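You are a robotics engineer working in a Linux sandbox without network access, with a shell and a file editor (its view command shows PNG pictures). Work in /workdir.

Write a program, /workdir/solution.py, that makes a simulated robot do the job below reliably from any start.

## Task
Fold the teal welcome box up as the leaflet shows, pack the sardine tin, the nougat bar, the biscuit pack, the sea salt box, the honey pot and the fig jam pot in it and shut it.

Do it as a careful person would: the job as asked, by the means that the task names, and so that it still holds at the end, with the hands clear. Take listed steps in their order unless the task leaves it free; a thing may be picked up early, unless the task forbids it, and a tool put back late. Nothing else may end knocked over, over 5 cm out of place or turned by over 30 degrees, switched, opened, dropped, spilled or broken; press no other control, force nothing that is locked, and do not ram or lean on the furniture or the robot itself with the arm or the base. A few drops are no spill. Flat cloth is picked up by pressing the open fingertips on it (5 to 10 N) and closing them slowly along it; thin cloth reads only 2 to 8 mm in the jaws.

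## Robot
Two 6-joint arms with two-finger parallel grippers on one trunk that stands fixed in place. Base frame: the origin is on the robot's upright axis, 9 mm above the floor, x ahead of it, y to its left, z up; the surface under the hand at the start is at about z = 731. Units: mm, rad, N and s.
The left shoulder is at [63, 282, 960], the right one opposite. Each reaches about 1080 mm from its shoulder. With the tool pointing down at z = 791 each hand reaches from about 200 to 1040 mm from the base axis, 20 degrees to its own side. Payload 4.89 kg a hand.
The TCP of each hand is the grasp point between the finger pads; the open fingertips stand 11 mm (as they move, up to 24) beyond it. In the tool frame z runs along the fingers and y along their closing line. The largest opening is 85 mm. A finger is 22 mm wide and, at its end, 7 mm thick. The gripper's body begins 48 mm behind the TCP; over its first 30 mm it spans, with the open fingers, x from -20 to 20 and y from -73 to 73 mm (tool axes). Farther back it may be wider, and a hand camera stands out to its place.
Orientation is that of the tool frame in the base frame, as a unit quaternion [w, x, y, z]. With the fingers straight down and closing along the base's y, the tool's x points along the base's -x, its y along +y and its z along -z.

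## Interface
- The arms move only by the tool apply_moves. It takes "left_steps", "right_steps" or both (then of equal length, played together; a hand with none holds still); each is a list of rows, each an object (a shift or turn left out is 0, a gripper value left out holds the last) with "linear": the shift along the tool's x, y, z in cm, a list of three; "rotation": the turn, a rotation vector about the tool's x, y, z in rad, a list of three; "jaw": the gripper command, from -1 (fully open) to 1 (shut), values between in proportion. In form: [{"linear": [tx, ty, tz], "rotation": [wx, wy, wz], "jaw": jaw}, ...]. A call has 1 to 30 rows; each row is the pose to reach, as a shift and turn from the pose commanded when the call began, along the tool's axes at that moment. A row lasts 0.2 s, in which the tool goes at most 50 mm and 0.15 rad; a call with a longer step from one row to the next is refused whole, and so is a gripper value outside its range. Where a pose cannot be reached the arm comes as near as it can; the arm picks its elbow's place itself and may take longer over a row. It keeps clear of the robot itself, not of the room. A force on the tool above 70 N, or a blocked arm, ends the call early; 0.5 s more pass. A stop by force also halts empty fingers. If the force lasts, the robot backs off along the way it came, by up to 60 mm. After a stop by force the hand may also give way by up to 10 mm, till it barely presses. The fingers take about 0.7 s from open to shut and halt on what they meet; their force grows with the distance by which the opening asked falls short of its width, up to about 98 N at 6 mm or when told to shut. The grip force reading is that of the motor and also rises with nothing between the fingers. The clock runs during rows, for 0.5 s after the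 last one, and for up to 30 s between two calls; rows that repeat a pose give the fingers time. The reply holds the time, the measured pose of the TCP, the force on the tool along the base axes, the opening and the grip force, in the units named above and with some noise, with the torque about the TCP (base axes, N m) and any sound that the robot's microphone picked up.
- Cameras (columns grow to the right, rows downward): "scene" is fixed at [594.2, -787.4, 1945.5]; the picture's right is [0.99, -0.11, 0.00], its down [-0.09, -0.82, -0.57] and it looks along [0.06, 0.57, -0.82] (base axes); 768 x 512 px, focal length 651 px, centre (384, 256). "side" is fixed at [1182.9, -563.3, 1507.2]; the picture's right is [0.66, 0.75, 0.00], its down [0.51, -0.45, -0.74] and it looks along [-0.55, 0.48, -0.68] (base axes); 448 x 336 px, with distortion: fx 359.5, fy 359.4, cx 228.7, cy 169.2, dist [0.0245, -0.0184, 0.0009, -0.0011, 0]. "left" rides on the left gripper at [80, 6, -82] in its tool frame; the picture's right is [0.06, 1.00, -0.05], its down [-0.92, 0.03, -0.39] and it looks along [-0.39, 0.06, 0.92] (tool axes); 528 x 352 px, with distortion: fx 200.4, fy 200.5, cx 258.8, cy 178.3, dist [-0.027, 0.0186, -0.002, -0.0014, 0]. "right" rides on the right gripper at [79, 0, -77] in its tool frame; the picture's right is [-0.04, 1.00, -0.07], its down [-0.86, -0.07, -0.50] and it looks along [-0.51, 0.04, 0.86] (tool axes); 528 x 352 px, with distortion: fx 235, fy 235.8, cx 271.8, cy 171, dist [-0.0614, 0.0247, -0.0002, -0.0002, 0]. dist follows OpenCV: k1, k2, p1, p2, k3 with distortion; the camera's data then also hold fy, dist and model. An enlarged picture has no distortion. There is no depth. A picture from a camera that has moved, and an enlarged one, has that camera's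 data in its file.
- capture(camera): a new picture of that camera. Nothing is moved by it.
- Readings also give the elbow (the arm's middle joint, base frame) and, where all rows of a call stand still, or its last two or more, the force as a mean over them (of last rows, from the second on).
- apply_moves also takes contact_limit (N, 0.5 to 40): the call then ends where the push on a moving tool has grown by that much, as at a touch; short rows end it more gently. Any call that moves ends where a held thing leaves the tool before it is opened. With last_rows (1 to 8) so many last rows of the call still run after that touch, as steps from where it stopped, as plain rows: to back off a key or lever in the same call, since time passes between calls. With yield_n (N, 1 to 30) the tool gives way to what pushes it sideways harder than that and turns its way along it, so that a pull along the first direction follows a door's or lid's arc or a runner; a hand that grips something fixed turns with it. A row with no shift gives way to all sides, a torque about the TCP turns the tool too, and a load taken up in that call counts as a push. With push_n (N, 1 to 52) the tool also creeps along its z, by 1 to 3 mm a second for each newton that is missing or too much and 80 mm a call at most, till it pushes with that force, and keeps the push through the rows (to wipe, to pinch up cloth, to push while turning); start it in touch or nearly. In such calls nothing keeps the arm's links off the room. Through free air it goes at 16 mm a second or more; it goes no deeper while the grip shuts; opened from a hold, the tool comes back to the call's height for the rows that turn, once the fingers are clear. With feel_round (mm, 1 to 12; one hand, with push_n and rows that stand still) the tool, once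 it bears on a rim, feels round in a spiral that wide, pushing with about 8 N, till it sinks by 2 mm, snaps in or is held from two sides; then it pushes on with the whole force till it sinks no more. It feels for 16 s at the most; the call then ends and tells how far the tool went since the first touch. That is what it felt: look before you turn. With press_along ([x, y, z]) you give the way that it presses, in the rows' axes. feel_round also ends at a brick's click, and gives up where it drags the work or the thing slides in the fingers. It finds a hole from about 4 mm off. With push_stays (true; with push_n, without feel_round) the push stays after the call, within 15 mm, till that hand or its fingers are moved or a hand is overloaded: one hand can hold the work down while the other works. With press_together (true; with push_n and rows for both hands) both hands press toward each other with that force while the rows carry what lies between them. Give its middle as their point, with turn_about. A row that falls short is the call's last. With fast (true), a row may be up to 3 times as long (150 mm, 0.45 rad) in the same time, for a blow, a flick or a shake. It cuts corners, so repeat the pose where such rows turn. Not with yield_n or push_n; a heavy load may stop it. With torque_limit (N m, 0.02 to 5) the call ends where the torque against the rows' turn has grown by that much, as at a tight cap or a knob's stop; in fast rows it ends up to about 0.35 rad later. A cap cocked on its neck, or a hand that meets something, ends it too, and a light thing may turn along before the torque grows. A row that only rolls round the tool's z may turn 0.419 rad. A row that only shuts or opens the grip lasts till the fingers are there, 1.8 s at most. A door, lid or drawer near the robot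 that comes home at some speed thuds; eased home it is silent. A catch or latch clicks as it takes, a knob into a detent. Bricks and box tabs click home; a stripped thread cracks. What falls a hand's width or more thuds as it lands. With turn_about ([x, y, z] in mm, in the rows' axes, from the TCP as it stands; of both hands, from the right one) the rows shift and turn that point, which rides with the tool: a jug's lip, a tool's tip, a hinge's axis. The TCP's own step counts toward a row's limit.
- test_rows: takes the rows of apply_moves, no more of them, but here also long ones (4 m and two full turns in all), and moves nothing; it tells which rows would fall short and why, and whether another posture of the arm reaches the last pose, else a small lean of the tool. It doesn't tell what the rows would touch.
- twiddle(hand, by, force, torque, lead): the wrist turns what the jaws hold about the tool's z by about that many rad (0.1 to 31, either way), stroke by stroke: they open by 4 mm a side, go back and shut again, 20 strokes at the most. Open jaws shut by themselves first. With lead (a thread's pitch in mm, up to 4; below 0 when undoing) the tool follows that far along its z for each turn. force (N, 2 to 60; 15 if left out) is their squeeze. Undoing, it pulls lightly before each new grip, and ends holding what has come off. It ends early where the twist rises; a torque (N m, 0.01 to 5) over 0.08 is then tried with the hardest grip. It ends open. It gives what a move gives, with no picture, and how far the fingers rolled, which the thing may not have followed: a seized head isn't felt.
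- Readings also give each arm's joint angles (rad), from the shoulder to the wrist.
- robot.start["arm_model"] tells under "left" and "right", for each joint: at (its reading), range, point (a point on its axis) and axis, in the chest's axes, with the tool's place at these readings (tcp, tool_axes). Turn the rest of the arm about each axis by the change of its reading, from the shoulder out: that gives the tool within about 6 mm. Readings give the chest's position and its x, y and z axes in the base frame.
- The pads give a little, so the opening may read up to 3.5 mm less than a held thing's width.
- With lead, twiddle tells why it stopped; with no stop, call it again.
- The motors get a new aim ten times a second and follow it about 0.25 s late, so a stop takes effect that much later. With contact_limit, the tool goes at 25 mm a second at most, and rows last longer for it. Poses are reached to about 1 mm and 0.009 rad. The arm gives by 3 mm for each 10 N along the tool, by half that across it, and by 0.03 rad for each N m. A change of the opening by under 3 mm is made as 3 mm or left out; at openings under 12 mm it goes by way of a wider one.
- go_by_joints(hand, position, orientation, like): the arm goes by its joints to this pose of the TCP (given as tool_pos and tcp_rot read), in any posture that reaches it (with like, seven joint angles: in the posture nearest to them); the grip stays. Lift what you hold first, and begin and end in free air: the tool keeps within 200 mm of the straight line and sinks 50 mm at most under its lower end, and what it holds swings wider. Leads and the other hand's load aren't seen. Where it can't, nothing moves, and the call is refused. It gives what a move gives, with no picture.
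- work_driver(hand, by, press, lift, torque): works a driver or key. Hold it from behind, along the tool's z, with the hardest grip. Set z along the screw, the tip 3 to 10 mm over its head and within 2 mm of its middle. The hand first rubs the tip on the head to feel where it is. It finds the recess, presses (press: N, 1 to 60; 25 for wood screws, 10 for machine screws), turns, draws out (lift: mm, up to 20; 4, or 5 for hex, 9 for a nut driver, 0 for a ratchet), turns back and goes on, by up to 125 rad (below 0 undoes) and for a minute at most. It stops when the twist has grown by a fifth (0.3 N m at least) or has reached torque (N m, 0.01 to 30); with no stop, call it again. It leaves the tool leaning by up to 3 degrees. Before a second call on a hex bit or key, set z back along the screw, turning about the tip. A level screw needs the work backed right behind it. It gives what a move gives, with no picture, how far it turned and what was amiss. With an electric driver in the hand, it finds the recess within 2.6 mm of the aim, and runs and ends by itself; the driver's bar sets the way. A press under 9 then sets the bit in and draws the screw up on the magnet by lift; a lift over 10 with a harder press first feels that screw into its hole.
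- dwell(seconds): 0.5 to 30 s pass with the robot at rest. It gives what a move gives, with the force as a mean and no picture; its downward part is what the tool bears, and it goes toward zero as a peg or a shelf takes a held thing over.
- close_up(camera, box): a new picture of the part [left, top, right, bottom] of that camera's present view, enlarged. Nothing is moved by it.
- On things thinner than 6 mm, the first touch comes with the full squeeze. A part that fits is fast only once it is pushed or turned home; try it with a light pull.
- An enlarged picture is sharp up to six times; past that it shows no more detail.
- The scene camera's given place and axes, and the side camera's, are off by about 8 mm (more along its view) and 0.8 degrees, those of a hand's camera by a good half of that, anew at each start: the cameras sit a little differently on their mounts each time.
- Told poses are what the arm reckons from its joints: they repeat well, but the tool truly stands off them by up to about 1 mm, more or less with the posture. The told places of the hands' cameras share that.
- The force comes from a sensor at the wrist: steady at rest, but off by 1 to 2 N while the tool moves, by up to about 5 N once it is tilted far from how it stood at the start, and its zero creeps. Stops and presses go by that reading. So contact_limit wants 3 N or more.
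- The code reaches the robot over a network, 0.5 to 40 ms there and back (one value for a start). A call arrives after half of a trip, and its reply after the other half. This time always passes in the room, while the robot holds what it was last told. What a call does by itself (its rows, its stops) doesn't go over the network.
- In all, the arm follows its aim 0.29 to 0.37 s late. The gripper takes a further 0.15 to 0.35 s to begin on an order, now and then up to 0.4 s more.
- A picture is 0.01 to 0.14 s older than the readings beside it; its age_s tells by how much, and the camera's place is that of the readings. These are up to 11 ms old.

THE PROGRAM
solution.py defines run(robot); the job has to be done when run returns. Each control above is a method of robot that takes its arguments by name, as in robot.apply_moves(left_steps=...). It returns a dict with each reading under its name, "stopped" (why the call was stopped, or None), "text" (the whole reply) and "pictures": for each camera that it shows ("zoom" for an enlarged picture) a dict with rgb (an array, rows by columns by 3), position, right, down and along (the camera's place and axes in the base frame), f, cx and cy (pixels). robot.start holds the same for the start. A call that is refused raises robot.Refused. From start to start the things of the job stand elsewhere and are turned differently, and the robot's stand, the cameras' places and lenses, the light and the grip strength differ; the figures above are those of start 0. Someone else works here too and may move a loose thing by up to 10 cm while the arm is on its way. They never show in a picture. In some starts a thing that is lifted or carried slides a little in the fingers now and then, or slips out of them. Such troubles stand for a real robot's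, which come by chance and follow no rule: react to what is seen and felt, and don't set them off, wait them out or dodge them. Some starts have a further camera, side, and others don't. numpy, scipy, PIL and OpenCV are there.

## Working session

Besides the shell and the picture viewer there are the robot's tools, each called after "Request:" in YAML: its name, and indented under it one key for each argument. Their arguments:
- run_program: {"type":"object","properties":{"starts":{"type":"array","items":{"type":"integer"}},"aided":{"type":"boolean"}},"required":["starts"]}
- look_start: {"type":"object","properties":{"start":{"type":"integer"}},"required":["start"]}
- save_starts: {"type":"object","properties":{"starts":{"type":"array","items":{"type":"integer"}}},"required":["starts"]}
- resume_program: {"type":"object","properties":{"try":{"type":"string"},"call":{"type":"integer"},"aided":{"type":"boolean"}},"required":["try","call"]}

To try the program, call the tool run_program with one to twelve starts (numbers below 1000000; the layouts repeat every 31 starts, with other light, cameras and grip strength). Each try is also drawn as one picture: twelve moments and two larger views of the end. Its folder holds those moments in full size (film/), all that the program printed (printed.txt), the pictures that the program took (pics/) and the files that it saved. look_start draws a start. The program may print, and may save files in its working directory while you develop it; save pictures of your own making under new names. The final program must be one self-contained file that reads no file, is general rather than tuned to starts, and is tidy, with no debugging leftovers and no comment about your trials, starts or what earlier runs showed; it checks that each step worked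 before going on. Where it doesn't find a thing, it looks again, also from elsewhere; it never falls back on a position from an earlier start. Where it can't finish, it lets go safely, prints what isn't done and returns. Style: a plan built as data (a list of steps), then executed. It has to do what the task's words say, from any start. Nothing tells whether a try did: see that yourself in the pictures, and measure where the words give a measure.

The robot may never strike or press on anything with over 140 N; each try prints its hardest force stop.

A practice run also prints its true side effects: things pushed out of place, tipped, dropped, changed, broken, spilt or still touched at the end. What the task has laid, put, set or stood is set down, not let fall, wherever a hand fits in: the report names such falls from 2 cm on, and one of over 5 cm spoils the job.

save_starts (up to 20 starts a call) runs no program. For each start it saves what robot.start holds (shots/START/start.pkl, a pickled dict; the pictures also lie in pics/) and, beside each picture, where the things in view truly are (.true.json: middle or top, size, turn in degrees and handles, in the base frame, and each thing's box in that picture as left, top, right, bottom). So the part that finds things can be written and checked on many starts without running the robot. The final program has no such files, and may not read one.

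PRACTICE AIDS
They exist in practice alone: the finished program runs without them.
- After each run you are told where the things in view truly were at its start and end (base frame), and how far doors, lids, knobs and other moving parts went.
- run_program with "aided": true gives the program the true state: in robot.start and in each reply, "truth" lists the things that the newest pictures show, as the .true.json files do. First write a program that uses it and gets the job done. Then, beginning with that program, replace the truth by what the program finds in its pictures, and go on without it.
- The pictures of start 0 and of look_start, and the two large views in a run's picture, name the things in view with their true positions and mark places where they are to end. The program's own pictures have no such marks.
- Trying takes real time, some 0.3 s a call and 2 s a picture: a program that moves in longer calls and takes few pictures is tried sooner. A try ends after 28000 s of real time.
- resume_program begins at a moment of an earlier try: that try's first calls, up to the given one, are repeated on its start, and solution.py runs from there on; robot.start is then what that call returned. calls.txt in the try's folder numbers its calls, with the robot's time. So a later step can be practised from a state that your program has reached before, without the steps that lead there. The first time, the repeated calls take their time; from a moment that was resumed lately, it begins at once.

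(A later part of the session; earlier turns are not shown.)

```bash
cd /workdir && sed -n 348,366p src/p1_core.py; cat src/p3_things.py src/p4_survey.py
```

```text
        for hand in hands:
            self.settle(hand)

    def lower(self, hand, pose, limit, **options):
        """Go down gently till something is met; returns how far above the pose that was."""
        self.move(hand, pose, step=4, contact_limit=limit, **options)
        self.settle(hand)
        return self.pose(hand)[0][2] - pose[0][2]

    def touch(self, hand, place, rot):
        """Set the shut fingers on the flat card; returns the force reading from before the touch."""
        self.travel(hand, against(vec(*place, 14), Z, rot))
        free = self.force(hand)
        for depth in (-3, -7, -11):
            self.move(hand, against(vec(*place, depth), Z, rot), step=4)
            if (self.force(hand) - free)[2] > 5:
                return free
        raise Trouble("the card is not felt where it was seen")


# ---------------------------------------------------------------------------------- seeing the things

@dataclass
class Thing:
    """A thing to pack: its looks, its size (length, width, height) and, once seen, its foot's frame."""
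    name: str
    size: np.ndarray
    paint: str
    painted_share: float = 1.0
    painted_sides: bool = True
    lid: str = None  # a round pot has a lid of this colour round its painted label
    frame: Frame = None

    def outline(self):
        if self.lid:
            return np.column_stack(cos_sin(np.arange(0, 360, 22.5))) * self.size[0] / 2
        return rectangle(-1, 1, -1, 1) * self.size[:2] / 2

    def painted_outline(self):
        return self.outline() * self.painted_share

    def footprint(self):
        return self.frame.to_base(raised(self.outline(), 0))

    def rim(self):
        return np.vstack([self.footprint(), self.frame.to_base(raised(rim_points(self.outline(), 6)[0], 0))])


THINGS = {thing.name: thing for thing in (
    Thing("sardine tin", vec(83, 49, 22), "blue", 0.91, False),
    Thing("nougat bar", vec(81, 32.5, 22), "red"),
    Thing("biscuit pack", vec(66, 44.5, 30), "green"),
    Thing("sea salt box", vec(42, 42, 34), "white"),
    Thing("honey pot", vec(42, 42, 38), "white", 0.76, False, "gold"),
    Thing("fig jam pot", vec(42, 42, 38), "white", 0.76, False, "purple"))}

CELL = 3.0  # of the maps of the table


def colour_maps(view, table_points):
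    """How much each pixel looks like the table and like each paint, judged against the table's colour."""
    rgb = cv2.GaussianBlur(view.rgb, (0, 0), 0.6) + 8
    pixels = view.project(table_points[~view.hidden(table_points)])
    colours = sample(rgb, pixels)[sample(view.teal, pixels) < 0.1]
    wood = np.median(colours if len(colours) > 10 else rgb.reshape(-1, 3), 0)
    tint, wood_tint = -np.diff(np.log(rgb)), -np.diff(np.log(wood))
    redness, yellowness = np.moveaxis(tint, -1, 0)
    red, light, _ = np.moveaxis(rgb / wood, -1, 0)
    strength = max(np.linalg.norm(wood_tint), 0.1)
    along, across = tint @ wood_tint / strength ** 2, abs(tint @ (wood_tint[::-1] * (1, -1))) / strength
    maps = {
        "table": ramp(abs(along - 1.35), 0.85, 0.65) * ramp(across - 0.1 * strength, 0.09, 0.05) * ramp(light, 0.4, 0.55),
        "strange": np.log1p(np.hypot(np.linalg.norm(tint - wood_tint, axis=2) / 0.2, ramp(light, 1, 0.4))),
        "wood": ramp(along, 0.45, 0.7) * ramp(across, 0.3, 0.2) * ramp(light, 0.25, 0.4),
        "white": ramp(along, 0.7, 0.4) * ramp(np.hypot(redness, yellowness), 0.4, 0.28) * ramp(light, 0.35, 0.6),
        "blue": ramp(yellowness, -0.14, -0.3) * ramp(redness, -0.05, -0.2),
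        "red": ramp(redness - wood_tint[0], 0.18, 0.45) * ramp(red, 0.3, 0.55),
        "green": ramp(redness - wood_tint[0] / 2, 0, -0.12) * ramp(yellowness, 0.22, 0.4),
        "gold": ramp(yellowness, 0.25, 0.5) * ramp(redness, 0, 0.08) * ramp(light, 0.5, 0.7),
        "purple": ramp(light, 0.8, 0.5) * ramp(redness, 0.1, 0.3)}
    maps["ground"] = np.maximum(maps["wood"], view.teal)
    return {name: image.astype(np.float32) for name, image in maps.items()}


def without_print(paint, size):
    return cv2.morphologyEx(paint, cv2.MORPH_CLOSE, cv2.getStructuringElement(cv2.MORPH_ELLIPSE, (int(size) | 1,) * 2))


def stencil(outline, inner, outer):
    """An averaging filter over the band between two distances from an outline."""
    cells = np.arange(-24, 25) * CELL
    distance = outside(np.stack(np.meshgrid(cells, cells, indexing="ij"), -1), outline)
    weight = ramp(distance, inner - 1.5, inner + 1.5) * ramp(distance, outer + 1.5, outer - 1.5)
    return (weight / weight.sum()).astype(np.float32)


def grid_around(centre, span_x, span_y):
    cells = np.meshgrid(np.arange(-span_x, span_x, CELL), np.arange(-span_y, span_y, CELL), indexing="ij")
    return centre + raised(np.stack(cells, -1), 0)


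def likeness(view, thing, grid):
    """For each cell: how much the thing seems to stand there (NaN if out of sight), and its turn."""
    pixels = view.project(grid + thing.size[2] * (0.5 if thing.painted_sides else 1) * Z)

    def mean(image, weights):
        return cv2.filter2D(np.nan_to_num(image), -1, weights)

    paint = without_print(np.nan_to_num(sample(view.colours[thing.paint], pixels)), 1 if thing.lid else 5)
    yaws = np.arange(0, 1 if thing.lid else 180, 15)
    outlines = [thing.painted_outline() @ turn(Z, -yaw)[:2, :2] for yaw in yaws]
    band = (9, 18) if thing.painted_sides else (1, 6)
    paint = cv2.GaussianBlur(paint, (0, 0), 1.5) if thing.painted_sides else paint
    scores = np.array([mean(paint, stencil(outline, -50, -1) - stencil(outline, *band)) for outline in outlines])
    circle = THINGS["honey pot"].outline()
    ground = sample(view.colours["ground"], pixels)
    score = scores.max(0) * ramp(mean(ground, stencil(circle, 30, 48)), 0.1, 0.3)
    if thing.lid:
        score *= ramp(mean(sample(view.colours[thing.lid], pixels), stencil(circle, -4, 0)), 0, 0.45)
    hidden = np.kron(view.hidden(grid[::4, ::4]), np.ones((4, 4), bool))[:len(grid), :grid.shape[1]]
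    return np.where(np.isnan(ground) | hidden, np.nan, score), yaws[scores.argmax(0)]


def fit_thing(views, thing):
    """Fit the thing's painted shape to the views; returns it and the share of its edge that was found."""
    paints = [without_print(view.colours[thing.paint], 2 + (2 if thing.lid else 7) * view.focal[0]
                            / np.linalg.norm(thing.frame.origin - view.place)) for view in views]

    def changed(scaled):
        x, y, yaw, wider, taller = scaled * (15, 15, 25, 0.05, 0.05)
        return replace(thing, frame=thing.frame.moved(x, y, yaw), size=thing.size * (1 + vec(wider, wider, taller)))

    def corners(view, guess):
        heights = (guess.size[2], 0) if thing.painted_sides else guess.size[2:]
        return view.project(guess.frame.to_base(np.vstack([raised(guess.painted_outline(), z) for z in heights])))

    def match(view, paint, guess, reach):
        pixels = corners(view, guess)
        hull = cv2.convexHull(pixels.astype(np.float32), returnPoints=False)[:, 0]
        mixes, normals, pick = [], [], np.eye(len(pixels))
        for i, j, normal in zip(hull, np.roll(hull, -1), edge_normals(pixels[hull])):
            for share in np.linspace(0, 1, 3 + int(np.linalg.norm(pixels[i] - pixels[j]) / 4))[1:-1]:
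                mixes.append(pick[i] * (1 - share) + pick[j] * share)
                normals.append(normal)
        mixes, normals, steps = np.array(mixes), np.array(normals), np.arange(-reach, reach + 0.1, 0.25)
        profile = np.nan_to_num(sample(paint, (mixes @ pixels)[:, None] + steps[:, None] * normals[:, None]))
        gain = np.cumsum(profile - 0.45, 1)
        keep = (gain.max(1) > 0.5) & (gain.max(1) > gain[:, -1] + 0.5)
        found = mixes @ pixels + (steps[gain.argmax(1), None] + 0.125) * normals
        return (mixes[keep], found[keep], normals[keep]), len(keep)

    def misses(scaled, matches):
        guess = changed(scaled)
        return np.concatenate([*(np.sum((mixes @ corners(view, guess) - found) * normals, 1)
                                 for view, (mixes, found, normals) in zip(views, matches)),
                               np.tile(scaled / 4, 25)])

    scaled = np.zeros(5)
    for reach in (7, 5, 4, 3):
        matches, tried = zip(*(match(view, paint, changed(scaled), reach) for view, paint in zip(views, paints)))
        scaled = least_squares(misses, scaled, args=(matches,), loss="soft_l1", f_scale=reach / 4, max_nfev=15).x
    return changed(scaled), np.sum(abs(misses(scaled, matches)[:-125]) < 1.3) / sum(tried)


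def stands_free(view, thing):
    """The share of the thing's surroundings that shows the table or the box."""
    body = thing.frame.to_base(np.vstack([raised(thing.outline(), z) for z in (0, thing.size[2])]))
    pixels, normals = rim_points(cv2.convexHull(view.project(body).astype(np.float32))[:, 0], 2)
    margin = 1.5 + 5 * view.focal[0] / np.linalg.norm(thing.frame.origin - view.place)
    return np.nan_to_num(sample(view.colours["ground"], pixels + margin * normals)).mean()


def locate(views, thing, grid, prior=1.0):
    """The thing where it is most likely to stand on the grid, and how sure that is, from 0 to 1."""
    scores, yaws = map(np.array, zip(*(likeness(view, thing, grid) for view in views)))
    seen, scores = np.isfinite(scores).sum(0), np.nan_to_num(scores)
    near = np.array([cv2.dilate(score, np.ones((3, 3))) for score in scores])
    total = prior * (near.sum(0) / np.maximum(seen, min(len(views), 1.5)) + scores.max(0)) / 2
    best = thing, 0.0
    for _ in range(4):
        i, j = np.unravel_index(total.argmax(), total.shape)
        if total[i, j] <= max(best[1], 0.1):
            break
        frame = Frame(grid[i, j], yaws[scores[:, i, j].argmax(), i, j])
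        clear = [view for view, score in zip(views, near[:, i, j]) if score > 0.6 * near[:, i, j].max()]
        guess, share = max((fit_thing(clear, replace(thing, frame=frame.moved(0, 0, yaw)))
                            for yaw in ((0, 60, 120) if thing.painted_sides else (0,))), key=lambda fit: fit[1])
        free = ramp(np.mean([stands_free(view, guess) for view in clear]), 0.1, 0.6)
        best = max(best, (guess, total[i, j] * share ** 2 * free), key=lambda found: found[1])
        total[max(i - 10, 0):i + 11, max(j - 10, 0):j + 11] = 0
    return best

# ---------------------------------------------------------------------------------- the table

MAP_MIDDLE, MAP_SPAN = vec(810, 0), vec(450, 900)


class Job:
    """The robot and all that it knows about the work."""

    def __init__(self, robot):
        self.arms = Arms(robot)
        self.angles = dict.fromkeys(PANELS, 0.0)
        self.eyes = Eyes(self.arms, self.angles)
        self.views, self.things, self.packed = [], {}, []
        self.table_points = self.table_outline = self.work_place = self.carrier = None
        self.fixtures = np.zeros((2 * MAP_SPAN).astype(int), np.float32)

    def look(self, camera):
        view = self.eyes.look(camera)
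        view.colours = colour_maps(view, self.table_points)
        tray = view.project(self.arms.frame.to_base(np.vstack([raised(PANELS["floor"][2], z) for z in (0, WALL)])))
        cv2.fillConvexPoly(view.colours["ground"], cv2.convexHull(np.clip(tray, -2000, 2000).astype(np.int32)), 1)
        return view

    def relief(self, without=None):
        others = [thing for name, thing in self.things.items() if name != without]
        return Relief(self.fixtures, self.arms.frame, self.angles, others)


class Relief:
    """A map of heights over the table, one cell to the millimetre."""

    def __init__(self, fixtures, frame, angles=None, things=()):
        self.corner = vec(*(MAP_MIDDLE - MAP_SPAN), frame.origin[2])
        self.grown = {0: fixtures.copy()}
        for name, (rot, shift) in (panel_poses(frame, angles) if angles else {}).items():
            self.add(raised(filled(PANELS[name][2]), CARD) @ rot.T + shift)
            self.add(raised(rim_points(PANELS[name][2], 1)[0], 0) @ rot.T + shift)
        for thing in things:
            self.add(thing.frame.to_base(raised(filled(thing.outline()), thing.size[2])))

    def cells(self, points):
        cells = np.clip(np.rint(points[..., :2] - self.corner[:2]), 0, 2 * MAP_SPAN - 1).astype(int)
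        return cells[..., 0], cells[..., 1]

    def add(self, points):
        np.maximum.at(self.grown[0], self.cells(points), points[:, 2] - self.corner[2])

    def depth(self, points, margin):
        """How far the deepest of the points lies under what stands within the margin of it."""
        if margin not in self.grown:
            disc = cv2.getStructuringElement(cv2.MORPH_ELLIPSE, (2 * margin + 1,) * 2)
            self.grown[margin] = cv2.dilate(self.grown[0], disc)
        return np.max(self.grown[margin][self.cells(points)] - points[..., 2], -1) + self.corner[2]


def filled(outline):
    spans = [np.arange(low, high, 0.8) for low, high in zip(outline.min(0), outline.max(0))]
    points = np.stack(np.meshgrid(*spans), -1).reshape(-1, 2)
    return points[outside(points, outline) <= 0]


def hand_at(frame, pose):
    """The hand's points in the base frame at a pose in this frame."""
    return hand_points(round(pose[2])) @ (frame.rot @ pose[1]).T + frame.to_base(pose[0])


def find_blank(job):
    """Find the flat box and, from several views of it and a touch, how the cameras really sit."""
    arms, eyes = job.arms, job.eyes
    cameras = tuple(eyes.errors)
    eyes.errors = dict.fromkeys(cameras, np.zeros(6))
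    arms.rest(*HANDS)
    job.views = [eyes.look(camera) for camera in cameras]
    eyes.search(job.views, 320, 60)
    if eyes.fit(job.views, 10, cameras, (16, 10, 6, 3)).max() < 0.6:
        raise Trouble("the flat box is not found")
    for hand, y in (("left", -10), ("right", 150)):
        for tip, rot in (((60, y, 130), tool(0, 18)), ((50, y - 40, 110), tool(85, 0, -20)),
                         ((50, y + 40, 110), tool(-85, 0, 20))):
            arms.hover(hand, tip, rot, 0)
            job.views.append(eyes.look(hand))
        if hand == "right":
            arms.touch(hand, (0, 60), arms.within_reach(hand, (vec(0, 60, 30), tool(), 0))[1])
            tip, rot = arms.pose(hand)
            arms.frame = arms.frame.moved(0, 0, z=(tip + SHUT_TIP @ rot.T)[:, 2].min() - CARD)
        arms.rest(hand)
    eyes.errors = dict.fromkeys(cameras, np.zeros(6))
    shares = eyes.fit(job.views, 0.1, cameras)
    if min(*shares[3:], shares[:2].max()) < 0.8:
        raise Trouble("the views of the box do not agree")


def on_map(view, image, points):
    return np.where(view.hidden(points), np.nan, sample(image, view.project(points)))


def mean_of_seen(values):
    return np.nansum(values, 0) / np.maximum(np.isfinite(values).sum(0), 1)


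def table_outline(views, grid, middle):
    """The rectangle around the middle along whose sides the table's colour ends in all views."""
    slopes = []
    for view in views:
        strange = on_map(view, np.where(cv2.dilate(view.teal, np.ones((7, 7))) > 0.3, np.nan, view.colours["strange"]), grid)
        slopes.append(np.stack(np.gradient(strange), -1).reshape(-1, 2))
    slope, cells = np.nansum(slopes, 0) / np.maximum(np.isfinite(slopes).sum(0), 2), (grid - middle).reshape(-1, 3)[:, :2]

    def edge(angle, nearest):
        way = vec(*cos_sin(angle))
        steps = np.bincount(np.clip(cells @ way / 6, 0, 199).astype(int), slope @ way, 200)
        steps = np.convolve(steps, (0.5, 1, 0.5), "same") * (np.arange(200) > nearest / 6)
        return steps.max(), steps.argmax() * 6 + 3

    yaw = max(range(130, 231), key=lambda yaw: edge(yaw, 100)[0] + edge(yaw - 90, 200)[0] + edge(yaw + 180, 150)[0])
    near, left = edge(yaw, 100)[1], edge(yaw - 90, 260)[1]
    far, right = edge(yaw + 180, 540 - near)[1], edge(yaw + 90, 1000 - left)[1]
    return Frame(middle, yaw).to_base(raised(rectangle(-far, near, -left, right), 0))[:, :2]


def map_table(job):
    """Find the table's outline and all that stands on it."""
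    frame, views = job.arms.frame, job.views
    around, outward = rim_points(rectangle(-SIDE_EDGE, 60, FRONT_EDGE, FLAP_EDGE), 10)
    for view in views:
        view.colours = colour_maps(view, frame.to_base(raised(around + 25 * outward, 0)))
    grid = grid_around(vec(*MAP_MIDDLE, frame.origin[2]), *MAP_SPAN)[1::2, 1::2]
    job.table_outline = table_outline(views, grid, frame.origin)
    for name in reversed(THINGS):
        find_thing(job, name, views[:3])
    standing = outside(grid, job.table_outline) < -8
    job.table_points = grid[standing & (mean_of_seen([on_map(view, view.colours["table"], grid) for view in views]) > 0.5)][::7]
    for _, _, outline in PANELS.values():
        standing &= outside(frame.from_base(grid), outline) > 6
    for thing in job.things.values():
        standing &= outside(grid, thing.footprint()[:, :2]) > 15
    heights = np.zeros(standing.shape, np.float32)
    for z in range(0, 200, 25):
        standing[standing] = mean_of_seen([on_map(view, view.colours["wood"], grid[standing] + z * Z) for view in views]) < 0.25
        standing = cv2.morphologyEx(standing.astype(np.uint8), cv2.MORPH_OPEN, np.ones((6, 6))) > 0
        heights[standing] = z + 25
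    job.fixtures = np.kron(heights, np.ones((6, 6), np.float32))


def look_at(job, point, distance=260):
    """Bring the nearer hand's camera over a point in the base frame; the other hand makes way."""
    arms = job.arms
    hand = min(HANDS, key=lambda hand: np.linalg.norm(arms.shoulder[hand] - point))
    facing, point = heading(arms.shoulder[hand] - point) - arms.frame.yaw, arms.frame.from_base(point)
    relief = job.relief()
    for farther, lean in product((0, 40, 80, 120), range(0, 51, 5)):
        rot = turn(Z, facing) @ tool(0, lean)
        pose = point + rot @ (vec(-80, 0, 91) + (distance + farther) * vec(0.26, 0, -0.966)), rot, 85
        if arms.lack(hand, pose) < -5 and relief.depth(hand_at(arms.frame, pose), 15) < -15:
            fly(job, hand, pose, relief)
            return job.look(hand)
    raise Trouble("no camera can be brought over it")


def fly(job, hand, pose, relief, below=0.0, **options):
    """Travel to the pose, just high enough for the hand and for what hangs this far below the fingertips."""
    arms = job.arms
    if np.linalg.norm(arms.pose(OTHER[hand])[0] - arms.rest_pose(OTHER[hand])[0]) > 20:
        arms.rest(OTHER[hand])
    line = arms.frame.to_base(np.linspace(arms.pose(hand)[0], pose[0], 60) * (1, 1, 0))
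    height = min(relief.depth(line, 50), 150) + below + 16
    arms.travel(hand, pose, height, **options)


def unclaimed(job, name, grid):
    """How likely each cell is as a thing's place: on the table, and where no other thing stands."""
    free = np.where(outside(grid, job.table_outline) < 20, 1, 0.5)
    for other in job.things.values():
        if other.name != name:
            free *= np.linalg.norm((grid - other.frame.origin)[..., :2], axis=-1) > 25
    return free


def find_near(job, name, point):
    """Look closely for a thing around a point; returns the view if it is there."""
    view = look_at(job, point + 20 * Z)
    grid = grid_around(point, 180, 180)
    thing, sureness = locate([view], THINGS[name], grid, unclaimed(job, name, grid))
    if sureness > 0.35:
        job.things[name] = thing
        return view


def find_thing(job, name, views=None):
    """Look for a thing all over the table: from afar, then closely wherever it may be."""
    frame = job.arms.frame
    if not views:
        job.arms.rest(*HANDS)
        views = [job.look(camera) for camera in job.eyes.errors]
    grid = grid_around(vec(*MAP_MIDDLE, frame.origin[2]), *MAP_SPAN)
    thing, sureness = locate(views, THINGS[name], grid, unclaimed(job, name, grid))
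    if sureness > 0.45:
        job.things[name] = thing
        return
    places = frame.to_base([(x, y, 0) for y in (-300, 0, 250, 480) for x in (60, -150)])
    if not any(find_near(job, name, point) for point in [*([thing.frame.origin] if sureness else []), *places]):
        raise Trouble(f"the {name} is not found")
```

```bash
cd /workdir && cat src/p5_carry.py src/dev_b.py src/dev_log.py src/dev_x.py; cat /tmp/tail.py; ls runs | tail -20
```

```text
# ---------------------------------------------------------------------------------- carrying things

@dataclass(frozen=True)
class Grip:
    """How a hand holds a thing: leaning about the closing line, with the fingers this far down its sides."""
    hand: str
    lean: float
    depth: float
    lengthwise: bool

    def width(self, thing):
        return thing.size[0 if self.lengthwise else 1]

    def spins(self, thing):
        square = thing.size[0] < 1.1 * thing.size[1]
        return np.arange(0, 360, 15 if thing.lid else 90 if square else 180) + 90 * self.lengthwise

    def pose(self, thing, spin, play, side_lean=0.0):
        """The hand's pose in the thing's frame, open by `play` more than the thing is wide."""
        back = self.depth / 2 * np.tan(np.radians(self.lean))
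        tip = turn(Z, spin) @ vec(-back, 0, thing.size[2] - self.depth)
        return tip, turn(Z, spin) @ turn(X, side_lean) @ tool(0, self.lean), min(self.width(thing) + play, 85)


def grips(thing):
    """All grips worth trying with what speaks against each, the best first."""
    deepest = min(0.6 * thing.size[2], 20)
    depths = [deepest] + [depth for depth in (15, 11.5, 9) if depth < deepest - 1]
    ways = (False, True) if 1.1 * thing.size[1] < thing.size[0] < 73 else (False,)
    ranked = [(abs(lean) / 10 + (lean < 0) / 2 + (deepest - depth) / 3 + lengthwise, Grip(hand, lean, depth, lengthwise))
              for hand, lean, depth, lengthwise in product(HANDS, range(-54, 55, 6), depths, ways)]
    return sorted(ranked, key=lambda pair: pair[0])


def lifted(pose, height, gap=None):
    return pose[0] + height * Z, pose[1], gap


def fits(arms, hand, frame, pose, relief, margin, lift):
    return (arms.lack(hand, lifted(pose, lift, pose[2]), frame) < 0
            and relief.depth(hand_at(frame, pose), margin) < -1.5)


def way_to_take(arms, thing, grip, relief):
    """The best pose in which to take the thing with this grip, as (cost, pose), or None."""
    def ways(skew, side_lean, play, margin):
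        for spin in grip.spins(thing):
            pose = grip.pose(thing, spin + skew, play + 0.6 * abs(skew), side_lean)
            if fits(arms, grip.hand, thing.frame, pose, relief, margin, 20):
                yield abs(wrap(thing.frame.yaw + spin - home)) / 120, pose

    toward = arms.shoulder[grip.hand] - thing.frame.origin
    home = heading(toward)
    if np.hypot(*toward[:2]) > 990 + 5 * abs(grip.lean):
        return None
    tries = product((0,) if thing.lid else (0, 12, -12, 24, -24), (0, 6, -6, 12, -12), ((24, 6), (14, 3)))
    for cost, skew, side_lean, room in sorted((abs(skew) / 5 + abs(side_lean) / 2 + 1.5 * (room[0] < 20), skew, side_lean, room)
                                              for skew, side_lean, room in tries):
        best = min(ways(skew, side_lean, *room), key=lambda way: way[0], default=None)
        if best:
            return cost + best[0], best[1]


def plan_move(arms, thing, relief, places, margin):
    """The best (grip, pose to take, place, pose to put) that brings the thing to one of the places."""
    best, least = None, np.inf
    for cost, grip in grips(thing):
        if cost >= least:
            break
        take = way_to_take(arms, thing, grip, relief)
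        if not take or cost + take[0] >= least:
            continue
        for (place_cost, place), spin, tilt in product(places, grip.spins(thing), (0, 6, -6)):
            home = heading(arms.shoulder[grip.hand] - place.origin)
            total = cost + take[0] + place_cost + abs(tilt) / 10 + abs(wrap(place.yaw + spin - home)) / 120
            if total < least:
                pose = grip.pose(thing, spin, 5, tilt)
                pose = lifted(pose, grip.width(thing) / 2 * abs(cos_sin(tilt)[1]), pose[2])
                if fits(arms, grip.hand, place, pose, relief, margin, 55):
                    best, least = (grip, take[1], place, pose), total
    return best


def take(job, name, plan_for):
    """Pick a thing up as plan_for(thing) says, looking again just before; returns the plan."""
    arms = job.arms
    for _ in range(4):
        view = find_near(job, name, job.things[name].frame.origin)
        if not view:
            find_thing(job, name)
            continue
        thing = job.things[name]
        plan = plan_for(thing)
        if not plan:
            return None
        grip, (tip, rot, gap) = plan[:2]

        def pose_at(thing):
            return arms.frame.from_base(thing.frame.to_base(tip)), arms.frame.rot.T @ thing.frame.rot @ rot, gap

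        fly(job, grip.hand, arms.within_reach(grip.hand, lifted(pose_at(thing), 55, gap)), job.relief())
        thing, share = fit_thing([view, job.look(grip.hand)], thing)
        if share < 0.6:
            continue
        if thing.lid:
            thing.frame.yaw = job.things[name].frame.yaw
        job.things[name], pose = thing, pose_at(thing)
        arms.move(grip.hand, lifted(pose, 20))
        if arms.lower(grip.hand, pose, 8) < 4 and squeeze(arms, grip.hand, pose, grip.width(thing)):
            thing.size[:2] *= arms.width(grip.hand) / grip.width(thing)
            arms.move(grip.hand, lifted(pose, 20), step=10, carrying=True)
            return plan
        arms.move(grip.hand, (*arms.pose(grip.hand), gap), wait=3)
        arms.move(grip.hand, arms.within_reach(grip.hand, lifted(pose, 55)))
    raise Trouble(f"the {name} could not be gripped")


def squeeze(arms, hand, pose, width):
    """Close the jaws by small steps till they bear on a thing of about this width."""
    for gap in np.arange(width + 2, width - 12, -3.1):
        arms.move(hand, lifted(pose, 0, gap), wait=3)
        if arms.width(hand) > gap + 1.2:
            return arms.width(hand) < width + 7
    return False


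def put(job, name, grip, place, pose):
    """Carry the held thing to a place and set it down; in the box, the place follows the box."""
    arms, hand, thing = job.arms, grip.hand, job.things[name]
    where = arms.frame.from_base(place.origin), place.yaw - arms.frame.yaw
    pose = arms.frame.from_base(place.to_base(pose[0])), arms.frame.rot.T @ place.rot @ pose[1], None
    width, in_box = arms.width(hand), where[0][2] > 1
    fly(job, hand, lifted(pose, 55), job.relief(name), thing.size[2] - grip.depth, step=30, carrying=True)
    if in_box:
        job.eyes.track_box(hand)
        arms.move(hand, lifted(pose, 55), carrying=True)
    if arms.width(hand) < width - 1:
        raise Dropped("it slipped out of the fingers")
    short = arms.lower(hand, lifted(pose, -1), 4, carrying=True)
    pose = arms.pose(hand)
    arms.move(hand, lifted(pose, 0, width + 5), wait=3)
    arms.move(hand, lifted(pose, 55 - short), step=20)
    thing.frame = Frame(arms.frame.to_base(where[0]), arms.frame.yaw + where[1])


def slots(frame, thing, sizes):
    """Where in the box a thing may go, clear of the flap and the wings, as (cost, frame)."""
    length, width = thing.size[:2]
    behind = 78 - sizes["nougat bar"][1]
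    pot = max(sizes["honey pot"][1], sizes["fig jam pot"][1])
    front = np.clip(behind - pot - 9 - sizes["sardine tin"][1], -62, -55)
    middle = (front + sizes["sardine tin"][1] + behind) / 2
    places = {"sardine tin": [(length / 2 - 83, front + width / 2)],
              "nougat bar": [(-24, 78 - width / 2)],
              "biscuit pack": [(82 - length / 2, width / 2 - 54)],
              "sea salt box": [(55, 38), (55, 54)],
              "honey pot": [(-55, middle)],
              "fig jam pot": [(3, middle), (-3, middle)]}[thing.name]
    return [(rank / 2, frame.moved(x, y, z=CARD)) for rank, (x, y) in enumerate(places)]


def spare_places(arms, thing, table, relief, wanted):
    """Nearby free places on the table, as (cost, frame), at which wanted(thing) holds."""
    spots = grid_around(thing.frame.origin, 330, 330)[::5, ::5].reshape(-1, 3)
    spots[:, 2] = arms.frame.origin[2]
    margin = int(thing.size[1] / 2 + 14)
    spots = spots[(outside(spots, table) < -50) & (relief.depth(spots[:, None], margin) < 1)]
    places = []
    for spot in sorted(spots, key=lambda spot: np.linalg.norm(spot - thing.frame.origin)):
        toward = min((shoulder - spot for shoulder in arms.shoulder.values()), key=np.linalg.norm)
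        if np.hypot(*toward[:2]) > 950 or any(np.linalg.norm(spot - place.origin) < 35 for _, place in places):
            continue
        for yaw in (0, 45, -45, 90):
            there = replace(thing, frame=Frame(spot, heading(toward) + yaw))
            if relief.depth(there.rim(), 12) < 1 and wanted(there):
                places.append((np.linalg.norm(spot - thing.frame.origin) / 100, there.frame))
                break
        if len(places) == 6:
            break
    return places


def handy(arms, thing, relief):
    """Whether the nearer hand can take the thing squarely, with about the lean that packing needs."""
    hand = min(HANDS, key=lambda hand: np.linalg.norm(arms.shoulder[hand] - thing.frame.origin))
    grip = Grip(hand, 15, 0.5 * thing.size[2], False)
    return any(fits(arms, hand, thing.frame, grip.pose(thing, spin, 24), relief, 6, 30) for spin in grip.spins(thing))


def move_aside(job, name, wanted):
    def plan_for(thing):
        relief = job.relief(name)
        return plan_move(job.arms, thing, relief, spare_places(job.arms, thing, job.table_outline, relief, wanted), 4)

    plan = take(job, name, plan_for)
    if not plan:
        raise Trouble(f"there is no way to move the {name}")
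    put(job, name, plan[0], *plan[2:])


def lies_in_box(job, name):
    frame = job.arms.frame
    if not find_near(job, name, frame.to_base(CARD * Z)):
        return False
    return outside(frame.from_base(job.things[name].footprint()), rectangle(-90, 90, -68, 84)).max() < 0


def pack(job, name):
    arms = job.arms

    def plan_for(thing):
        sizes = {other.name: other.size for other in job.things.values()}
        return plan_move(arms, thing, job.relief(name), slots(arms.frame, thing, sizes), 1)

    plan = take(job, name, plan_for)
    if not plan:
        relief = job.relief(name)
        move_aside(job, name, lambda thing: handy(arms, thing, relief))
        plan = take(job, name, plan_for)
    if not plan:
        raise Trouble(f"there is no way to bring the {name} into the box")
    put(job, name, plan[0], *plan[2:])
    if not lies_in_box(job, name):
        raise Trouble(f"the {name} is not seen in its place in the box")


# ---------------------------------------------------------------------------------- making room

OPEN_BOX = {**dict.fromkeys(PANELS, 90.0), "floor": 0.0, "back wall": 25.0, "lid": 8.0, "flap": 58.0}
WORK_ZONES = [rectangle(-150, 150, -146, 143), rectangle(-97, 97, -196, 343), rectangle(-136, 136, 140, 290),
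              rectangle(-60, 60, -228, 385), rectangle(-186, 186, -100, 100)]


def in_the_way(thing, start, goal):
    """Whether the thing lies where the blank is slid along or where the hands work on it."""
    rim = thing.rim()
    on_the_way = [Frame(start.origin + share * (goal.origin - start.origin), start.yaw + share * (goal.yaw - start.yaw))
                  for share in (0.35, 0.7)]
    return any(outside(frame.from_base(rim), zone).min() < 0 for frame, zone in
               [(start, rectangle(100, 186, -90, 0)), *product(on_the_way, WORK_ZONES[:3]), *product([goal], WORK_ZONES)])


def farthest_poses():
    """The poses that stretch the arms most; of each list of (hand, pose), one has to be reached."""
    poses = {"left": [pry_poses("left")["front"], (vec(0, -45, 80), tool(), 20), (vec(0, -167, 65), tool(0, 0, -30), 47),
                      (vec(-140, -115, 85), tool(0, 21), 0), (vec(-55, 60, 75), tool(0, 24), 45),
                      (vec(-137, 40, 205), wing_tool(-1, 21), 0), (vec(-135, 150, 210), wing_tool(-1, 21), 0),
                      (vec(0, -167, 110), tool(-90), 26), (vec(0, -55, 105), tool(-90), 0)],
             "right": [pry_poses("right")["lid"], (vec(0, 360, 70), turn(X, -35) @ tool(-90), 26),
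                       (vec(-140, 115, 85), tool(0, 21), 0), (vec(-45, -36, 75), tool(0, 24), 50),
                       (vec(0, 320, 25), tool(0, 0, 52), 0), (vec(0, 290, 130), tool(0, 0, 51), 85)]}
    return [[(hand, pry_poses(hand)["far side"]) for hand in HANDS],
            *([(hand, pose)] for hand in HANDS for pose in poses[hand])]


def room_to_edge(job, frame):
    """How far the box's floor lies inside the table's outline."""
    return -outside(frame.to_base(raised(PANELS["floor"][2], 0)), job.table_outline).max()


def work_place(job):
    """The nearest place for the blank at which both hands reach all of their work."""
    arms, start = job.arms, job.arms.frame
    fixtures = Relief(job.fixtures, start)
    blank = raised(np.vstack([rim_points(outline, 15)[0] for _, _, outline in PANELS.values()]), 2)
    needs = farthest_poses()
    shifts = sorted((np.hypot(x, y) + 2.5 * abs(yaw), x, y, yaw) for x, y, yaw in
                    product(range(0, 121, 10), range(-100, 101, 10), range(-28, 29, 4)))
    best, least = None, np.inf
    for cost, *shift in shifts:
        if cost >= least:
            break
        goal = start.moved(*shift)
        reached = []
        for ways in needs:
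            lack, pose = min(((arms.lack(hand, pose, goal), pose) for hand, pose in ways), key=lambda way: way[0])
            if lack > -6:
                break
            reached.append(hand_at(goal, pose))
        else:
            cost += 40 * sum(in_the_way(thing, start, goal) for thing in job.things.values())
            cost += 200 * sum(fixtures.depth(points, 4) > 1 for points in [goal.to_base(blank), *reached])
            cost += 10 * max(0, 25 - room_to_edge(job, goal))
            if cost < least:
                best, least = goal, cost
    if not best:
        raise Trouble("the box lies out of reach")
    return best


def make_room(job):
    """Choose where to fold the box, and move aside what is in the way or could not be reached later."""
    arms, start = job.arms, job.arms.frame
    goal = job.work_place = work_place(job)
    for name in sorted(THINGS, key=lambda name: job.things[name].frame.origin[0]):
        thing = job.things[name]
        later = Relief(job.fixtures, goal, OPEN_BOX, [other for other in job.things.values() if other is not thing])
        if in_the_way(thing, start, goal) or not any(way_to_take(arms, thing, grip, later) for _, grip in grips(thing)):
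            move_aside(job, name, lambda there: handy(arms, there, later) and not in_the_way(
                replace(there, size=there.size + 16), start, goal))
            arms.rest(*HANDS)
TN = {'far side': 'left side', 'near side': 'right side', 'flap': 'lid flap', 'far wing': 'left lid wing', 'near wing': 'right lid wing'}
def tn(p): return 'teal welcome box ' + TN.get(p, p.replace('far', 'left').replace('near', 'right'))
def ab(p): return ''.join(w[0] for w in p.split()).upper() if ' ' in p and 'wing' not in p else p.replace(' wing', 'W')
_attempt, _run, _Job, _choose = attempt, run, Job, Eyes.choose
FULL = open('full.txt', 'w')
def say(*a): print(*a, file=FULL, flush=True)
def state(L): return ' '.join('%s%.0f' % (ab(p), L.fresh[tn(p)]['now']) for p in PANELS if tn(p) in L.fresh and abs(L.fresh[tn(p)]['now']) > 1)
def choose(s, view, panel, ranges):
    _choose(s, view, panel, ranges); L = s.arms.robot
    L.out += ['%s=%.0f/%s' % (ab(p), s.angles[p], '%.0f' % L.fresh[tn(p)]['now'] if tn(p) in L.fresh else '?') for p in ranges]
Eyes.choose = choose
_mt = Arms.move_together
def move_together(s, paths, *a, **k):
    try: _mt(s, paths, *a, **k)
    finally:
        for h, P in paths.items():
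            say('  c%d t%.0f' % (s.robot.n, s.state['t']), h[0], s.pose(h)[0], 'e', s.pose(h)[0] - P[-1][0], 'F', s.force(h), 'w%.1f/%.0f' % (s.width(h), s.state[h + '_grasp_force']), state(s.robot), *[l[:150] for l in s.state['text'].split('\n') if not l.startswith(('t:', 'left', 'right', 'chest', 'stops so'))])
Arms.move_together = move_together
def attempt(job, tries, action, arguments):
    L = job.arms.robot; L.tag = action.__name__ + ' ' + ' '.join(map(str, arguments[:1])); L.out = []; say('STEP', L.tag, 'after call', L.n)
    if job.table_points is not None:
        A = job.arms; pickle.dump(dict(job={k: v for k, v in job.__dict__.items() if k not in ('arms', 'eyes', 'views', 'things', 'fixtures', 'work_place')}, wp=job.work_place and (job.work_place.origin, job.work_place.yaw), fixtures=job.fixtures[::6, ::6], things={n: (t.size, t.frame.origin, t.frame.yaw) for n, t in job.things.items()},
            arms={k: v for k, v in A.__dict__.items() if k not in ('robot', 'state', 'frame')}, frame=(A.frame.origin, A.frame.yaw), errors=job.eyes.errors, T=L.T, tag=L.tag), open('st%d.pkl' % L.n, 'wb'))
    n0 = L.n
    try: _attempt(job, tries, action, arguments)
    finally:
        if action is not map_table:
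            L.capture('scene'); extra = ''
            if action is pack:
                t, b = L.T[arguments[0]], L.T['teal welcome box']; extra = '%s y%.0f t%.0f' % (job.arms.frame.from_base(vec(*t['centre'][:2], t['foot_top_z'][0])).round().astype(int), wrap(t['yaw'] - b['yaw'], 90), t['tilt'])
            line = 'c%d t%.0f %s %s | %s %s' % (n0, L.last['t'], L.tag.replace('fold_ear ', '').replace('fold_side ', '').replace('fold_wing ', ''), ' '.join(L.out), extra or state(L), L.err()); say(line); print(line)
def Job(robot):
    j = robot.job = _Job(robot)
    if RESUME:
        d = pickle.load(open('/workdir/runs/%s/st%d.pkl' % RESUME, 'rb')); j.angles.update(d['job'].pop('angles')); j.__dict__.update(d['job']); j.arms.__dict__.update(d['arms']); j.arms.frame = Frame(*d['frame']); j.work_place = d['wp'] and Frame(*d['wp']); j.eyes.errors = d['errors']
        j.fixtures = np.kron(d['fixtures'], np.ones((6, 6), np.float32)); j.things = {n: replace(THINGS[n], size=t[0], frame=Frame(*t[1:])) for n, t in d['things'].items()}; robot.T = d['T']; robot.n = RESUME[1]
        while PLAN[0][2].__name__ + ' ' + ' '.join(map(str, PLAN[0][3:4])) != d['tag']: PLAN.pop(0)
        if STEPS: del PLAN[STEPS:]
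    return j
def run(robot):
    if RESUME and 'arm_model' not in robot.start: robot.start['arm_model'] = pickle.load(open('/workdir/shots/0/start.pkl', 'rb'))['arm_model']
    L = Log(robot)
    try: _run(L)
    except Exception: print('\n'.join(l[:130] for l in traceback.format_exc().splitlines() if '^^' not in l)[-600:])
    L.dump()
RESUME = None; STEPS = 0


import pickle, traceback
np.set_printoptions(precision=1, suppress=True, linewidth=200)
class Log:
    def __init__(s, robot):
        s.r = robot; s.start = robot.start; s.Refused = robot.Refused; s.shots = []; s.T = {}; s.last = robot.start; s.tag = ''; s.job = None; s.n = -1; s.out = []; s.note(robot.start)
    def note(s, r):
        s.n += 1
        if 'left_tool_pos' in r: s.last = r
        s.fresh = {t['name']: t for t in r.get('truth') or []}; s.T.update(s.fresh); return r
    def capture(s, camera):
        r = s.note(s.r.capture(camera=camera)); j = s.job
        p = dict(r['pictures'][camera]); p['rgb'] = cv2.imencode('.png', p['rgb'])[1]
        s.shots.append(dict(camera=camera, tag=s.tag, pic=p, T=dict(s.T), fresh=list(s.fresh), state={k: v for k, v in s.last.items() if k not in ('pictures', 'truth')},
                            frame=(j.arms.frame.origin, j.arms.frame.yaw), angles=dict(j.angles), errors=dict(j.eyes.errors)))
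        return r
    def __getattr__(s, k):
        return lambda **a: s.note(getattr(s.r, k)(**a))
    def err(s):
        b = s.T['teal welcome box']; F = Frame(vec(*b['centre'][:2], b['foot_top_z'][0]), b['yaw']); f = s.job.arms.frame
        return 'e%.0f,%.0f,%.0f' % (*F.from_base(f.origin)[:2], wrap(f.yaw - F.yaw))
    def dump(s):
        pickle.dump(dict(shots=s.shots, start={k: v for k, v in s.start.items() if k != 'pictures'}), open('log.pkl', 'wb'))

def split(n, cams=(), which=None):
    """dev: moves of n or more poses go pose by pose, printing"""
    def move(s, hand, *poses, **k):
        if len(poses) < n: return s.move_together({hand: poses}, **k)
        for p in poses:
            try: s.move_together({hand: [p]}, **k)
            finally:
                T = {}
                for c in cams: s.robot.capture(c); T.update(s.robot.fresh)
                if cams: s.robot.fresh = T
                if s.pose(hand)[0][2] < 27: print(*s.pose(hand)[0].round().astype(int)[1:], 'F', *s.force(hand).round().astype(int)[1:], 'w%.1f/%.0f' % (s.width(hand), s.state[hand + '_grasp_force']), ' '.join(a for a in state(s.robot).split() if not which or a.startswith(which)), s.robot.err(), s.clicks or '')
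    Arms.move = move
_r=roll_front
def roll_front(job): split(1,(),('FW','WT','IW')); job.arms.robot.capture('right'); _r(job)
PLAN=[(a,1,globals()[f.__name__],*r) for a,_,f,*r in PLAN]
043_start19
043_start29
044_start13
044_start19
044_start29
044_start3
045_start0
045_start13
045_start19
045_start29
046_start0
046_start13
046_start19
046_start29
047_start19
048_start19
049_start19
050_start19
051_start19
052_start19
```

```bash
cd /workdir && cat runs/052_start19/printed.txt | tail -40; grep -n "STEP roll_front" -A60 runs/043_start10/full.txt | cut -c1-220 | head -60
```

```text
-72 24 F 2 4 w34.1/2 FW89 WT97 IW36 e1,-1,-0 
-74 23 F 2 4 w29.2/2 FW88 WT97 IW45 e1,-1,-0 
-72 17 F -1 4 w33.1/2 FW89 WT97 IW48 e1,-1,-0 
-69 5 F 0 1 w40.4/2 FW88 WT96 IW43 e1,-1,-0 
-73 4 F -1 0 w31.2/4 FW89 WT97 IW56 e1,-1,-0 
-75 4 F 2 0 w26.4/7 FW89 WT96 IW63 e1,-1,-0 
-76 4 F 5 -1 w25.2/22 FW89 WT93 IW68 e1,-1,-0 
-76 4 F 6 0 w22.8/29 FW89 WT86 IW78 e1,-1,-0 
-79 4 F 4 0 w18.9/34 FW89 WT78 IW91 e1,-1,-0 
-83 5 F 2 0 w9.2/3 FW90 WT74 IW106 e1,-0,-0 
-84 4 F 8 -1 w9.2/4 FW90 WT75 IW105 e1,-0,-0 
-86 5 F 6 0 w14.4/3 FW90 WT77 IW103 e1,-0,-0 
-86 5 F 6 0 w14.4/3 FW90 WT77 IW103 e1,-0,-0 
-86 14 F 6 -4 w14.4/3 FW90 WT78 IW103 e1,-0,-0 
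-86 9 F 2 2 w14.4/2 FW90 WT79 IW102 e1,-0,-0 
-87 8 F 8 2 w14.8/4 FW90 WT79 IW101 e1,-0,-0 
-86 7 F 2 2 w14.4/2 FW90 WT80 IW101 e1,-0,-0 
-84 9 F -1 -1 w14.0/0 FW90 WT80 IW99 e1,-0,-0 
c120 t292 roll_front   | FW90 WT80 IW99 FS90 FFE90 NS90 NFE90 e1,-0,-0
Stopped: the inner wall's tabs did not click home. Not done: roll the inner wall over the ears.
97:STEP roll_front  after call 112
98-  c113 t229 l [  -0.3 -208.8    7.9] e [ 0.5 -0.2 -0.1] F [-1.  -0.9  0. ] w25.9
99-  c114 t231 l [  -1.7 -200.7    0.5] e [-0.9 -2.   1.5] F [ 0.2 -6.2  3. ] w25.9
100-  c115 t234 l [  -1.3 -199.5    7.1] e [-0.3 -3.8 -0.2] F [-0.6 -9.8  2.2] w25.9
101-  c116 t240 l [   0.2 -166.4  110.4] e [0.2 0.1 0.4] F [-0.7 -0.7  0.1] w25.9
102-  c117 t244 l [  -0.9 -174.7  110.3] e [-0.9  0.8  0.3] F [-0.4 -0.6  2.2] w46.8
103-  c119 t246 l [   0.4 -166.5   63.1] e [ 0.4 -0.6 -0.2] F [ 0.2 -0.5  2. ] w46.8
104-  c120 t250 l [  0.1 -67.2  39.6] e [ 0.1 -0.3  2.4] F [ 1.1 -2.7  8. ] w47.5
105-  c121 t251 l [ -0.2 -67.7  33.7] e [-0.2 -0.4  2.3] F [-1.8 -2.2  7.3] w45.2
106-  c122 t253 l [  0.2 -68.2  30.1] e [0.2 0.6 3.4] F [-1.3 -0.7 10.4] w41.2
107-  c123 t254 l [  0.  -70.9  26.8] e [0.  0.5 4. ] F [1.5 0.  9.4] w34.7
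108-  c124 t256 l [ -0.1 -74.2  23. ] e [-0.1  0.5  3.1] F [-1.6 -1.1  7.2] w24.8
109-  c125 t257 l [ -0.1 -74.8  21.7] e [-0.1  0.4  4.7] F [ 2.4 -4.5  9.4] w23.6
110-  c126 t259 l [ -0.  -76.3  21.1] e [-0.   0.5  4.1] F [-0.9 -2.1  7.6] w21.6
111-  c127 t260 l [ -0.1 -77.2  21.1] e [-0.1  1.1  3.1] F [-1.9 -2.1  9.3] w20.3
112-  c128 t262 l [ -0.2 -77.8  21.3] e [-0.2  1.9  2.3] F [-2.9  1.1  5. ] w19.3
113-  c129 t264 l [ -0.1 -79.5  21.3] e [-0.1  1.7  1.3] F [-2.3  3.2  1.4] w16.4
114-  c130 t266 l [ -0.2 -80.7  21.6] e [-0.2  2.   0.6] F [-5.2  3.5  0.6] w13.1
115-  c131 t268 l [  0.4 -82.7  21.4] e [0.4 0.8 0.4] F [-0.8 -0.1  0.2] w20.3
116-  c132 t270 l [  0.8 -74.   69.8] e [ 0.8  0.5 -0.2] F [-1.1 -1.4  0. ] w0.0
117-  c133 t272 l [  0.2 -71.8  48.6] e [0.2 2.7 8.6] F [ 2.9  3.1 17.7] w0.0
118-  c134 t273 l [  0.2 -74.3  90.2] e [0.2 0.2 0.2] F [-1.  -0.7 -0.1] w0.0
119-  c135 t275 l [  -0.  -165.5   63.3] e [-0.   0.4  0. ] F [-0.8 -0.7  2.5] w47.2
120-  c136 t279 l [  0.4 -66.9  36.8] e [ 0.4 -0.1 -0.4] F [-1.  -1.   2.1] w47.2
121-  c137 t281 l [  0.5 -67.6  31.3] e [ 0.5 -0.3 -0.2] F [-0.4 -0.3  1.8] w47.2
122-  c138 t283 l [  0.2 -68.9  26.9] e [ 0.2 -0.1  0.2] F [-0.6 -0.4  1.4] w40.3
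123-  c139 t284 l [  0.5 -70.8  22.7] e [ 0.5  0.5 -0. ] F [-0.5 -0.5  0.9] w34.4
124-  c140 t286 l [  0.4 -74.7  19.6] e [ 0.4  0.  -0.4] F [-1.  -0.9  0.1] w27.2
125-  c141 t287 l [  0.4 -75.5  17.8] e [ 0.4 -0.2  0.8] F [-0.4 -2.   1.4] w23.2
126-  c142 t288 l [  0.6 -76.9  16.3] e [ 0.6 -0.2 -0.7] F [-0.1 -2.9 -1.1] w20.3
127-  c143 t290 l [ -0.  -78.5  17.7] e [-0.  -0.3 -0.3] F [-1.2 -1.8 -0.7] w17.6
128-  c144 t291 l [  0.1 -80.   19. ] e [ 0.1 -0.3  0. ] F [-0.7 -0.8 -0.2] w14.8
129-  c145 t292 l [  0.1 -81.5  19.5] e [ 0.1 -0.3 -0.5] F [-1.  -1.2 -0.2] w11.5
130-  c146 t294 l [  0.1 -82.5  20.5] e [ 0.1  0.2 -0.5] F [-1.2 -0.   0.2] w9.5
131-  c147 t296 l [  0.5 -83.3  20.4] e [ 0.5  0.2 -0.6] F [-0.9 -0.8  0. ] w20.3
132-  c148 t298 l [  0.6 -74.5  69.7] e [ 0.6  0.  -0.3] F [-1.2 -0.9  0.3] w0.0
133-  c149 t300 l [ -0.  -71.8  46.6] e [-0.   2.7  6.6] F [ 1.5  4.5 13.1] w0.0 heard: click, click
134-  c150 t300 l [  0.4 -75.2  89.9] e [ 0.4 -0.7 -0.1] F [-1.4 -0.5 -0.5] w0.0
135-c112 t300 roll_front  FW=43/43 WT=46/38 | FW89 WT90 IW89 FS90 FFE90 NS90 NFE90 e1,-1,-0
136-STEP fold_ear far back ear after call 151
137-  c152 t302 r [ 3.5 49.7 76.7] e [  3.8  -1.9 -26.7] F [ 0.1 -0.1  0.6] w0.0
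138-  c153 t304 r [-30.9 180.5 150.2] e [-0.9  0.5  0.2] F [ 0.2 -0.5 -0.5] w0.0
139-  c154 t309 l [  0.5 -41.1  15.8] e [0.5 0.5 0.2] F [-0.9 -0.9  0.6] w0.0
140-  c155 t310 l [  0.  -41.6   4.4] e [ 0.  -0.   5.8] F [ 3.9  0.1 12.7] w0.0
141-  c156 t312 l [ -0.1 -41.6   3.8] e [-0.1  0.  -0.5] F [12.8 -1.5 48.7] w0.0
142-  c157 t314 l [ -0.  -41.6   4. ] e [-3.9  0.2  0.1] F [ 4.9 -2.  49.5] w0.0
143-  c158 t315 l [  0.  -41.6   4. ] e [-1.6  0.3 -0. ] F [-0.4  0.5 49.8] w0.0
144-  c160 t319 r [-139.    91.    15.5] e [ 0.6 -0.5 -0.7] F [-0.4 -0.  -0.1] w0.0
145-  c162 t326 r [-75.4 116.6  16. ] e [ 0.   0.6 -0.2] F [0.1 0.  0. ] w0.0
146-  c163 t328 r [-105.   100.2  105. ] e [-0.   0.2  0. ] F [-0.5 -0.1 -0.2] w0.0
147-  c165 t330 r [-82.4 123.8  16.2] e [-0.5  0.2 -0.2] F [-0.1 -0.4 -0.3] w0.0
148-  c166 t336 r [-75.2 116.   16.3] e [ 0.2 -0.   0.1] F [ 0.3 -0.2 -0.3] w0.0
149-  c167 t337 r [-105.    99.6  104.6] e [ 0.  -0.4 -0.4] F [-0.3 -0.1 -0.2] w0.0
150-  c169 t339 r [-79.8 122.   16.6] e [ 0.6 -0.2  0.3] F [-0.4  0.1  0. ] w0.0
151-  c170 t345 r [-75.4 115.5  16.8] e [ 0.  -0.5  0.6] F [-0.2 -0.5  0. ] w0.0
152-  c171 t346 r [-105.8   99.8  105.2] e [-0.8 -0.2  0.2] F [-0.1 -0.3  0.2] w0.0
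153-c151 t346 far back ear FBE=80/78 FBE=83/81 FBE=86/84 | FW89 WT90 IW89 FS90 FFE90 FBE84 NS90 NFE90 e-0,0,-0
154-STEP fold_ear near back ear after call 173
155-  c174 t349 r [139.7  92.7  15.4] e [ 0.1  1.2 -0.8] F [ 0.4 -0.6  0.1] w0.0
156-  c176 t357 r [ 75.2 116.   15.5] e [-0.2 -0.  -0.7] F [-0.3 -0.7  0.2] w0.0
```

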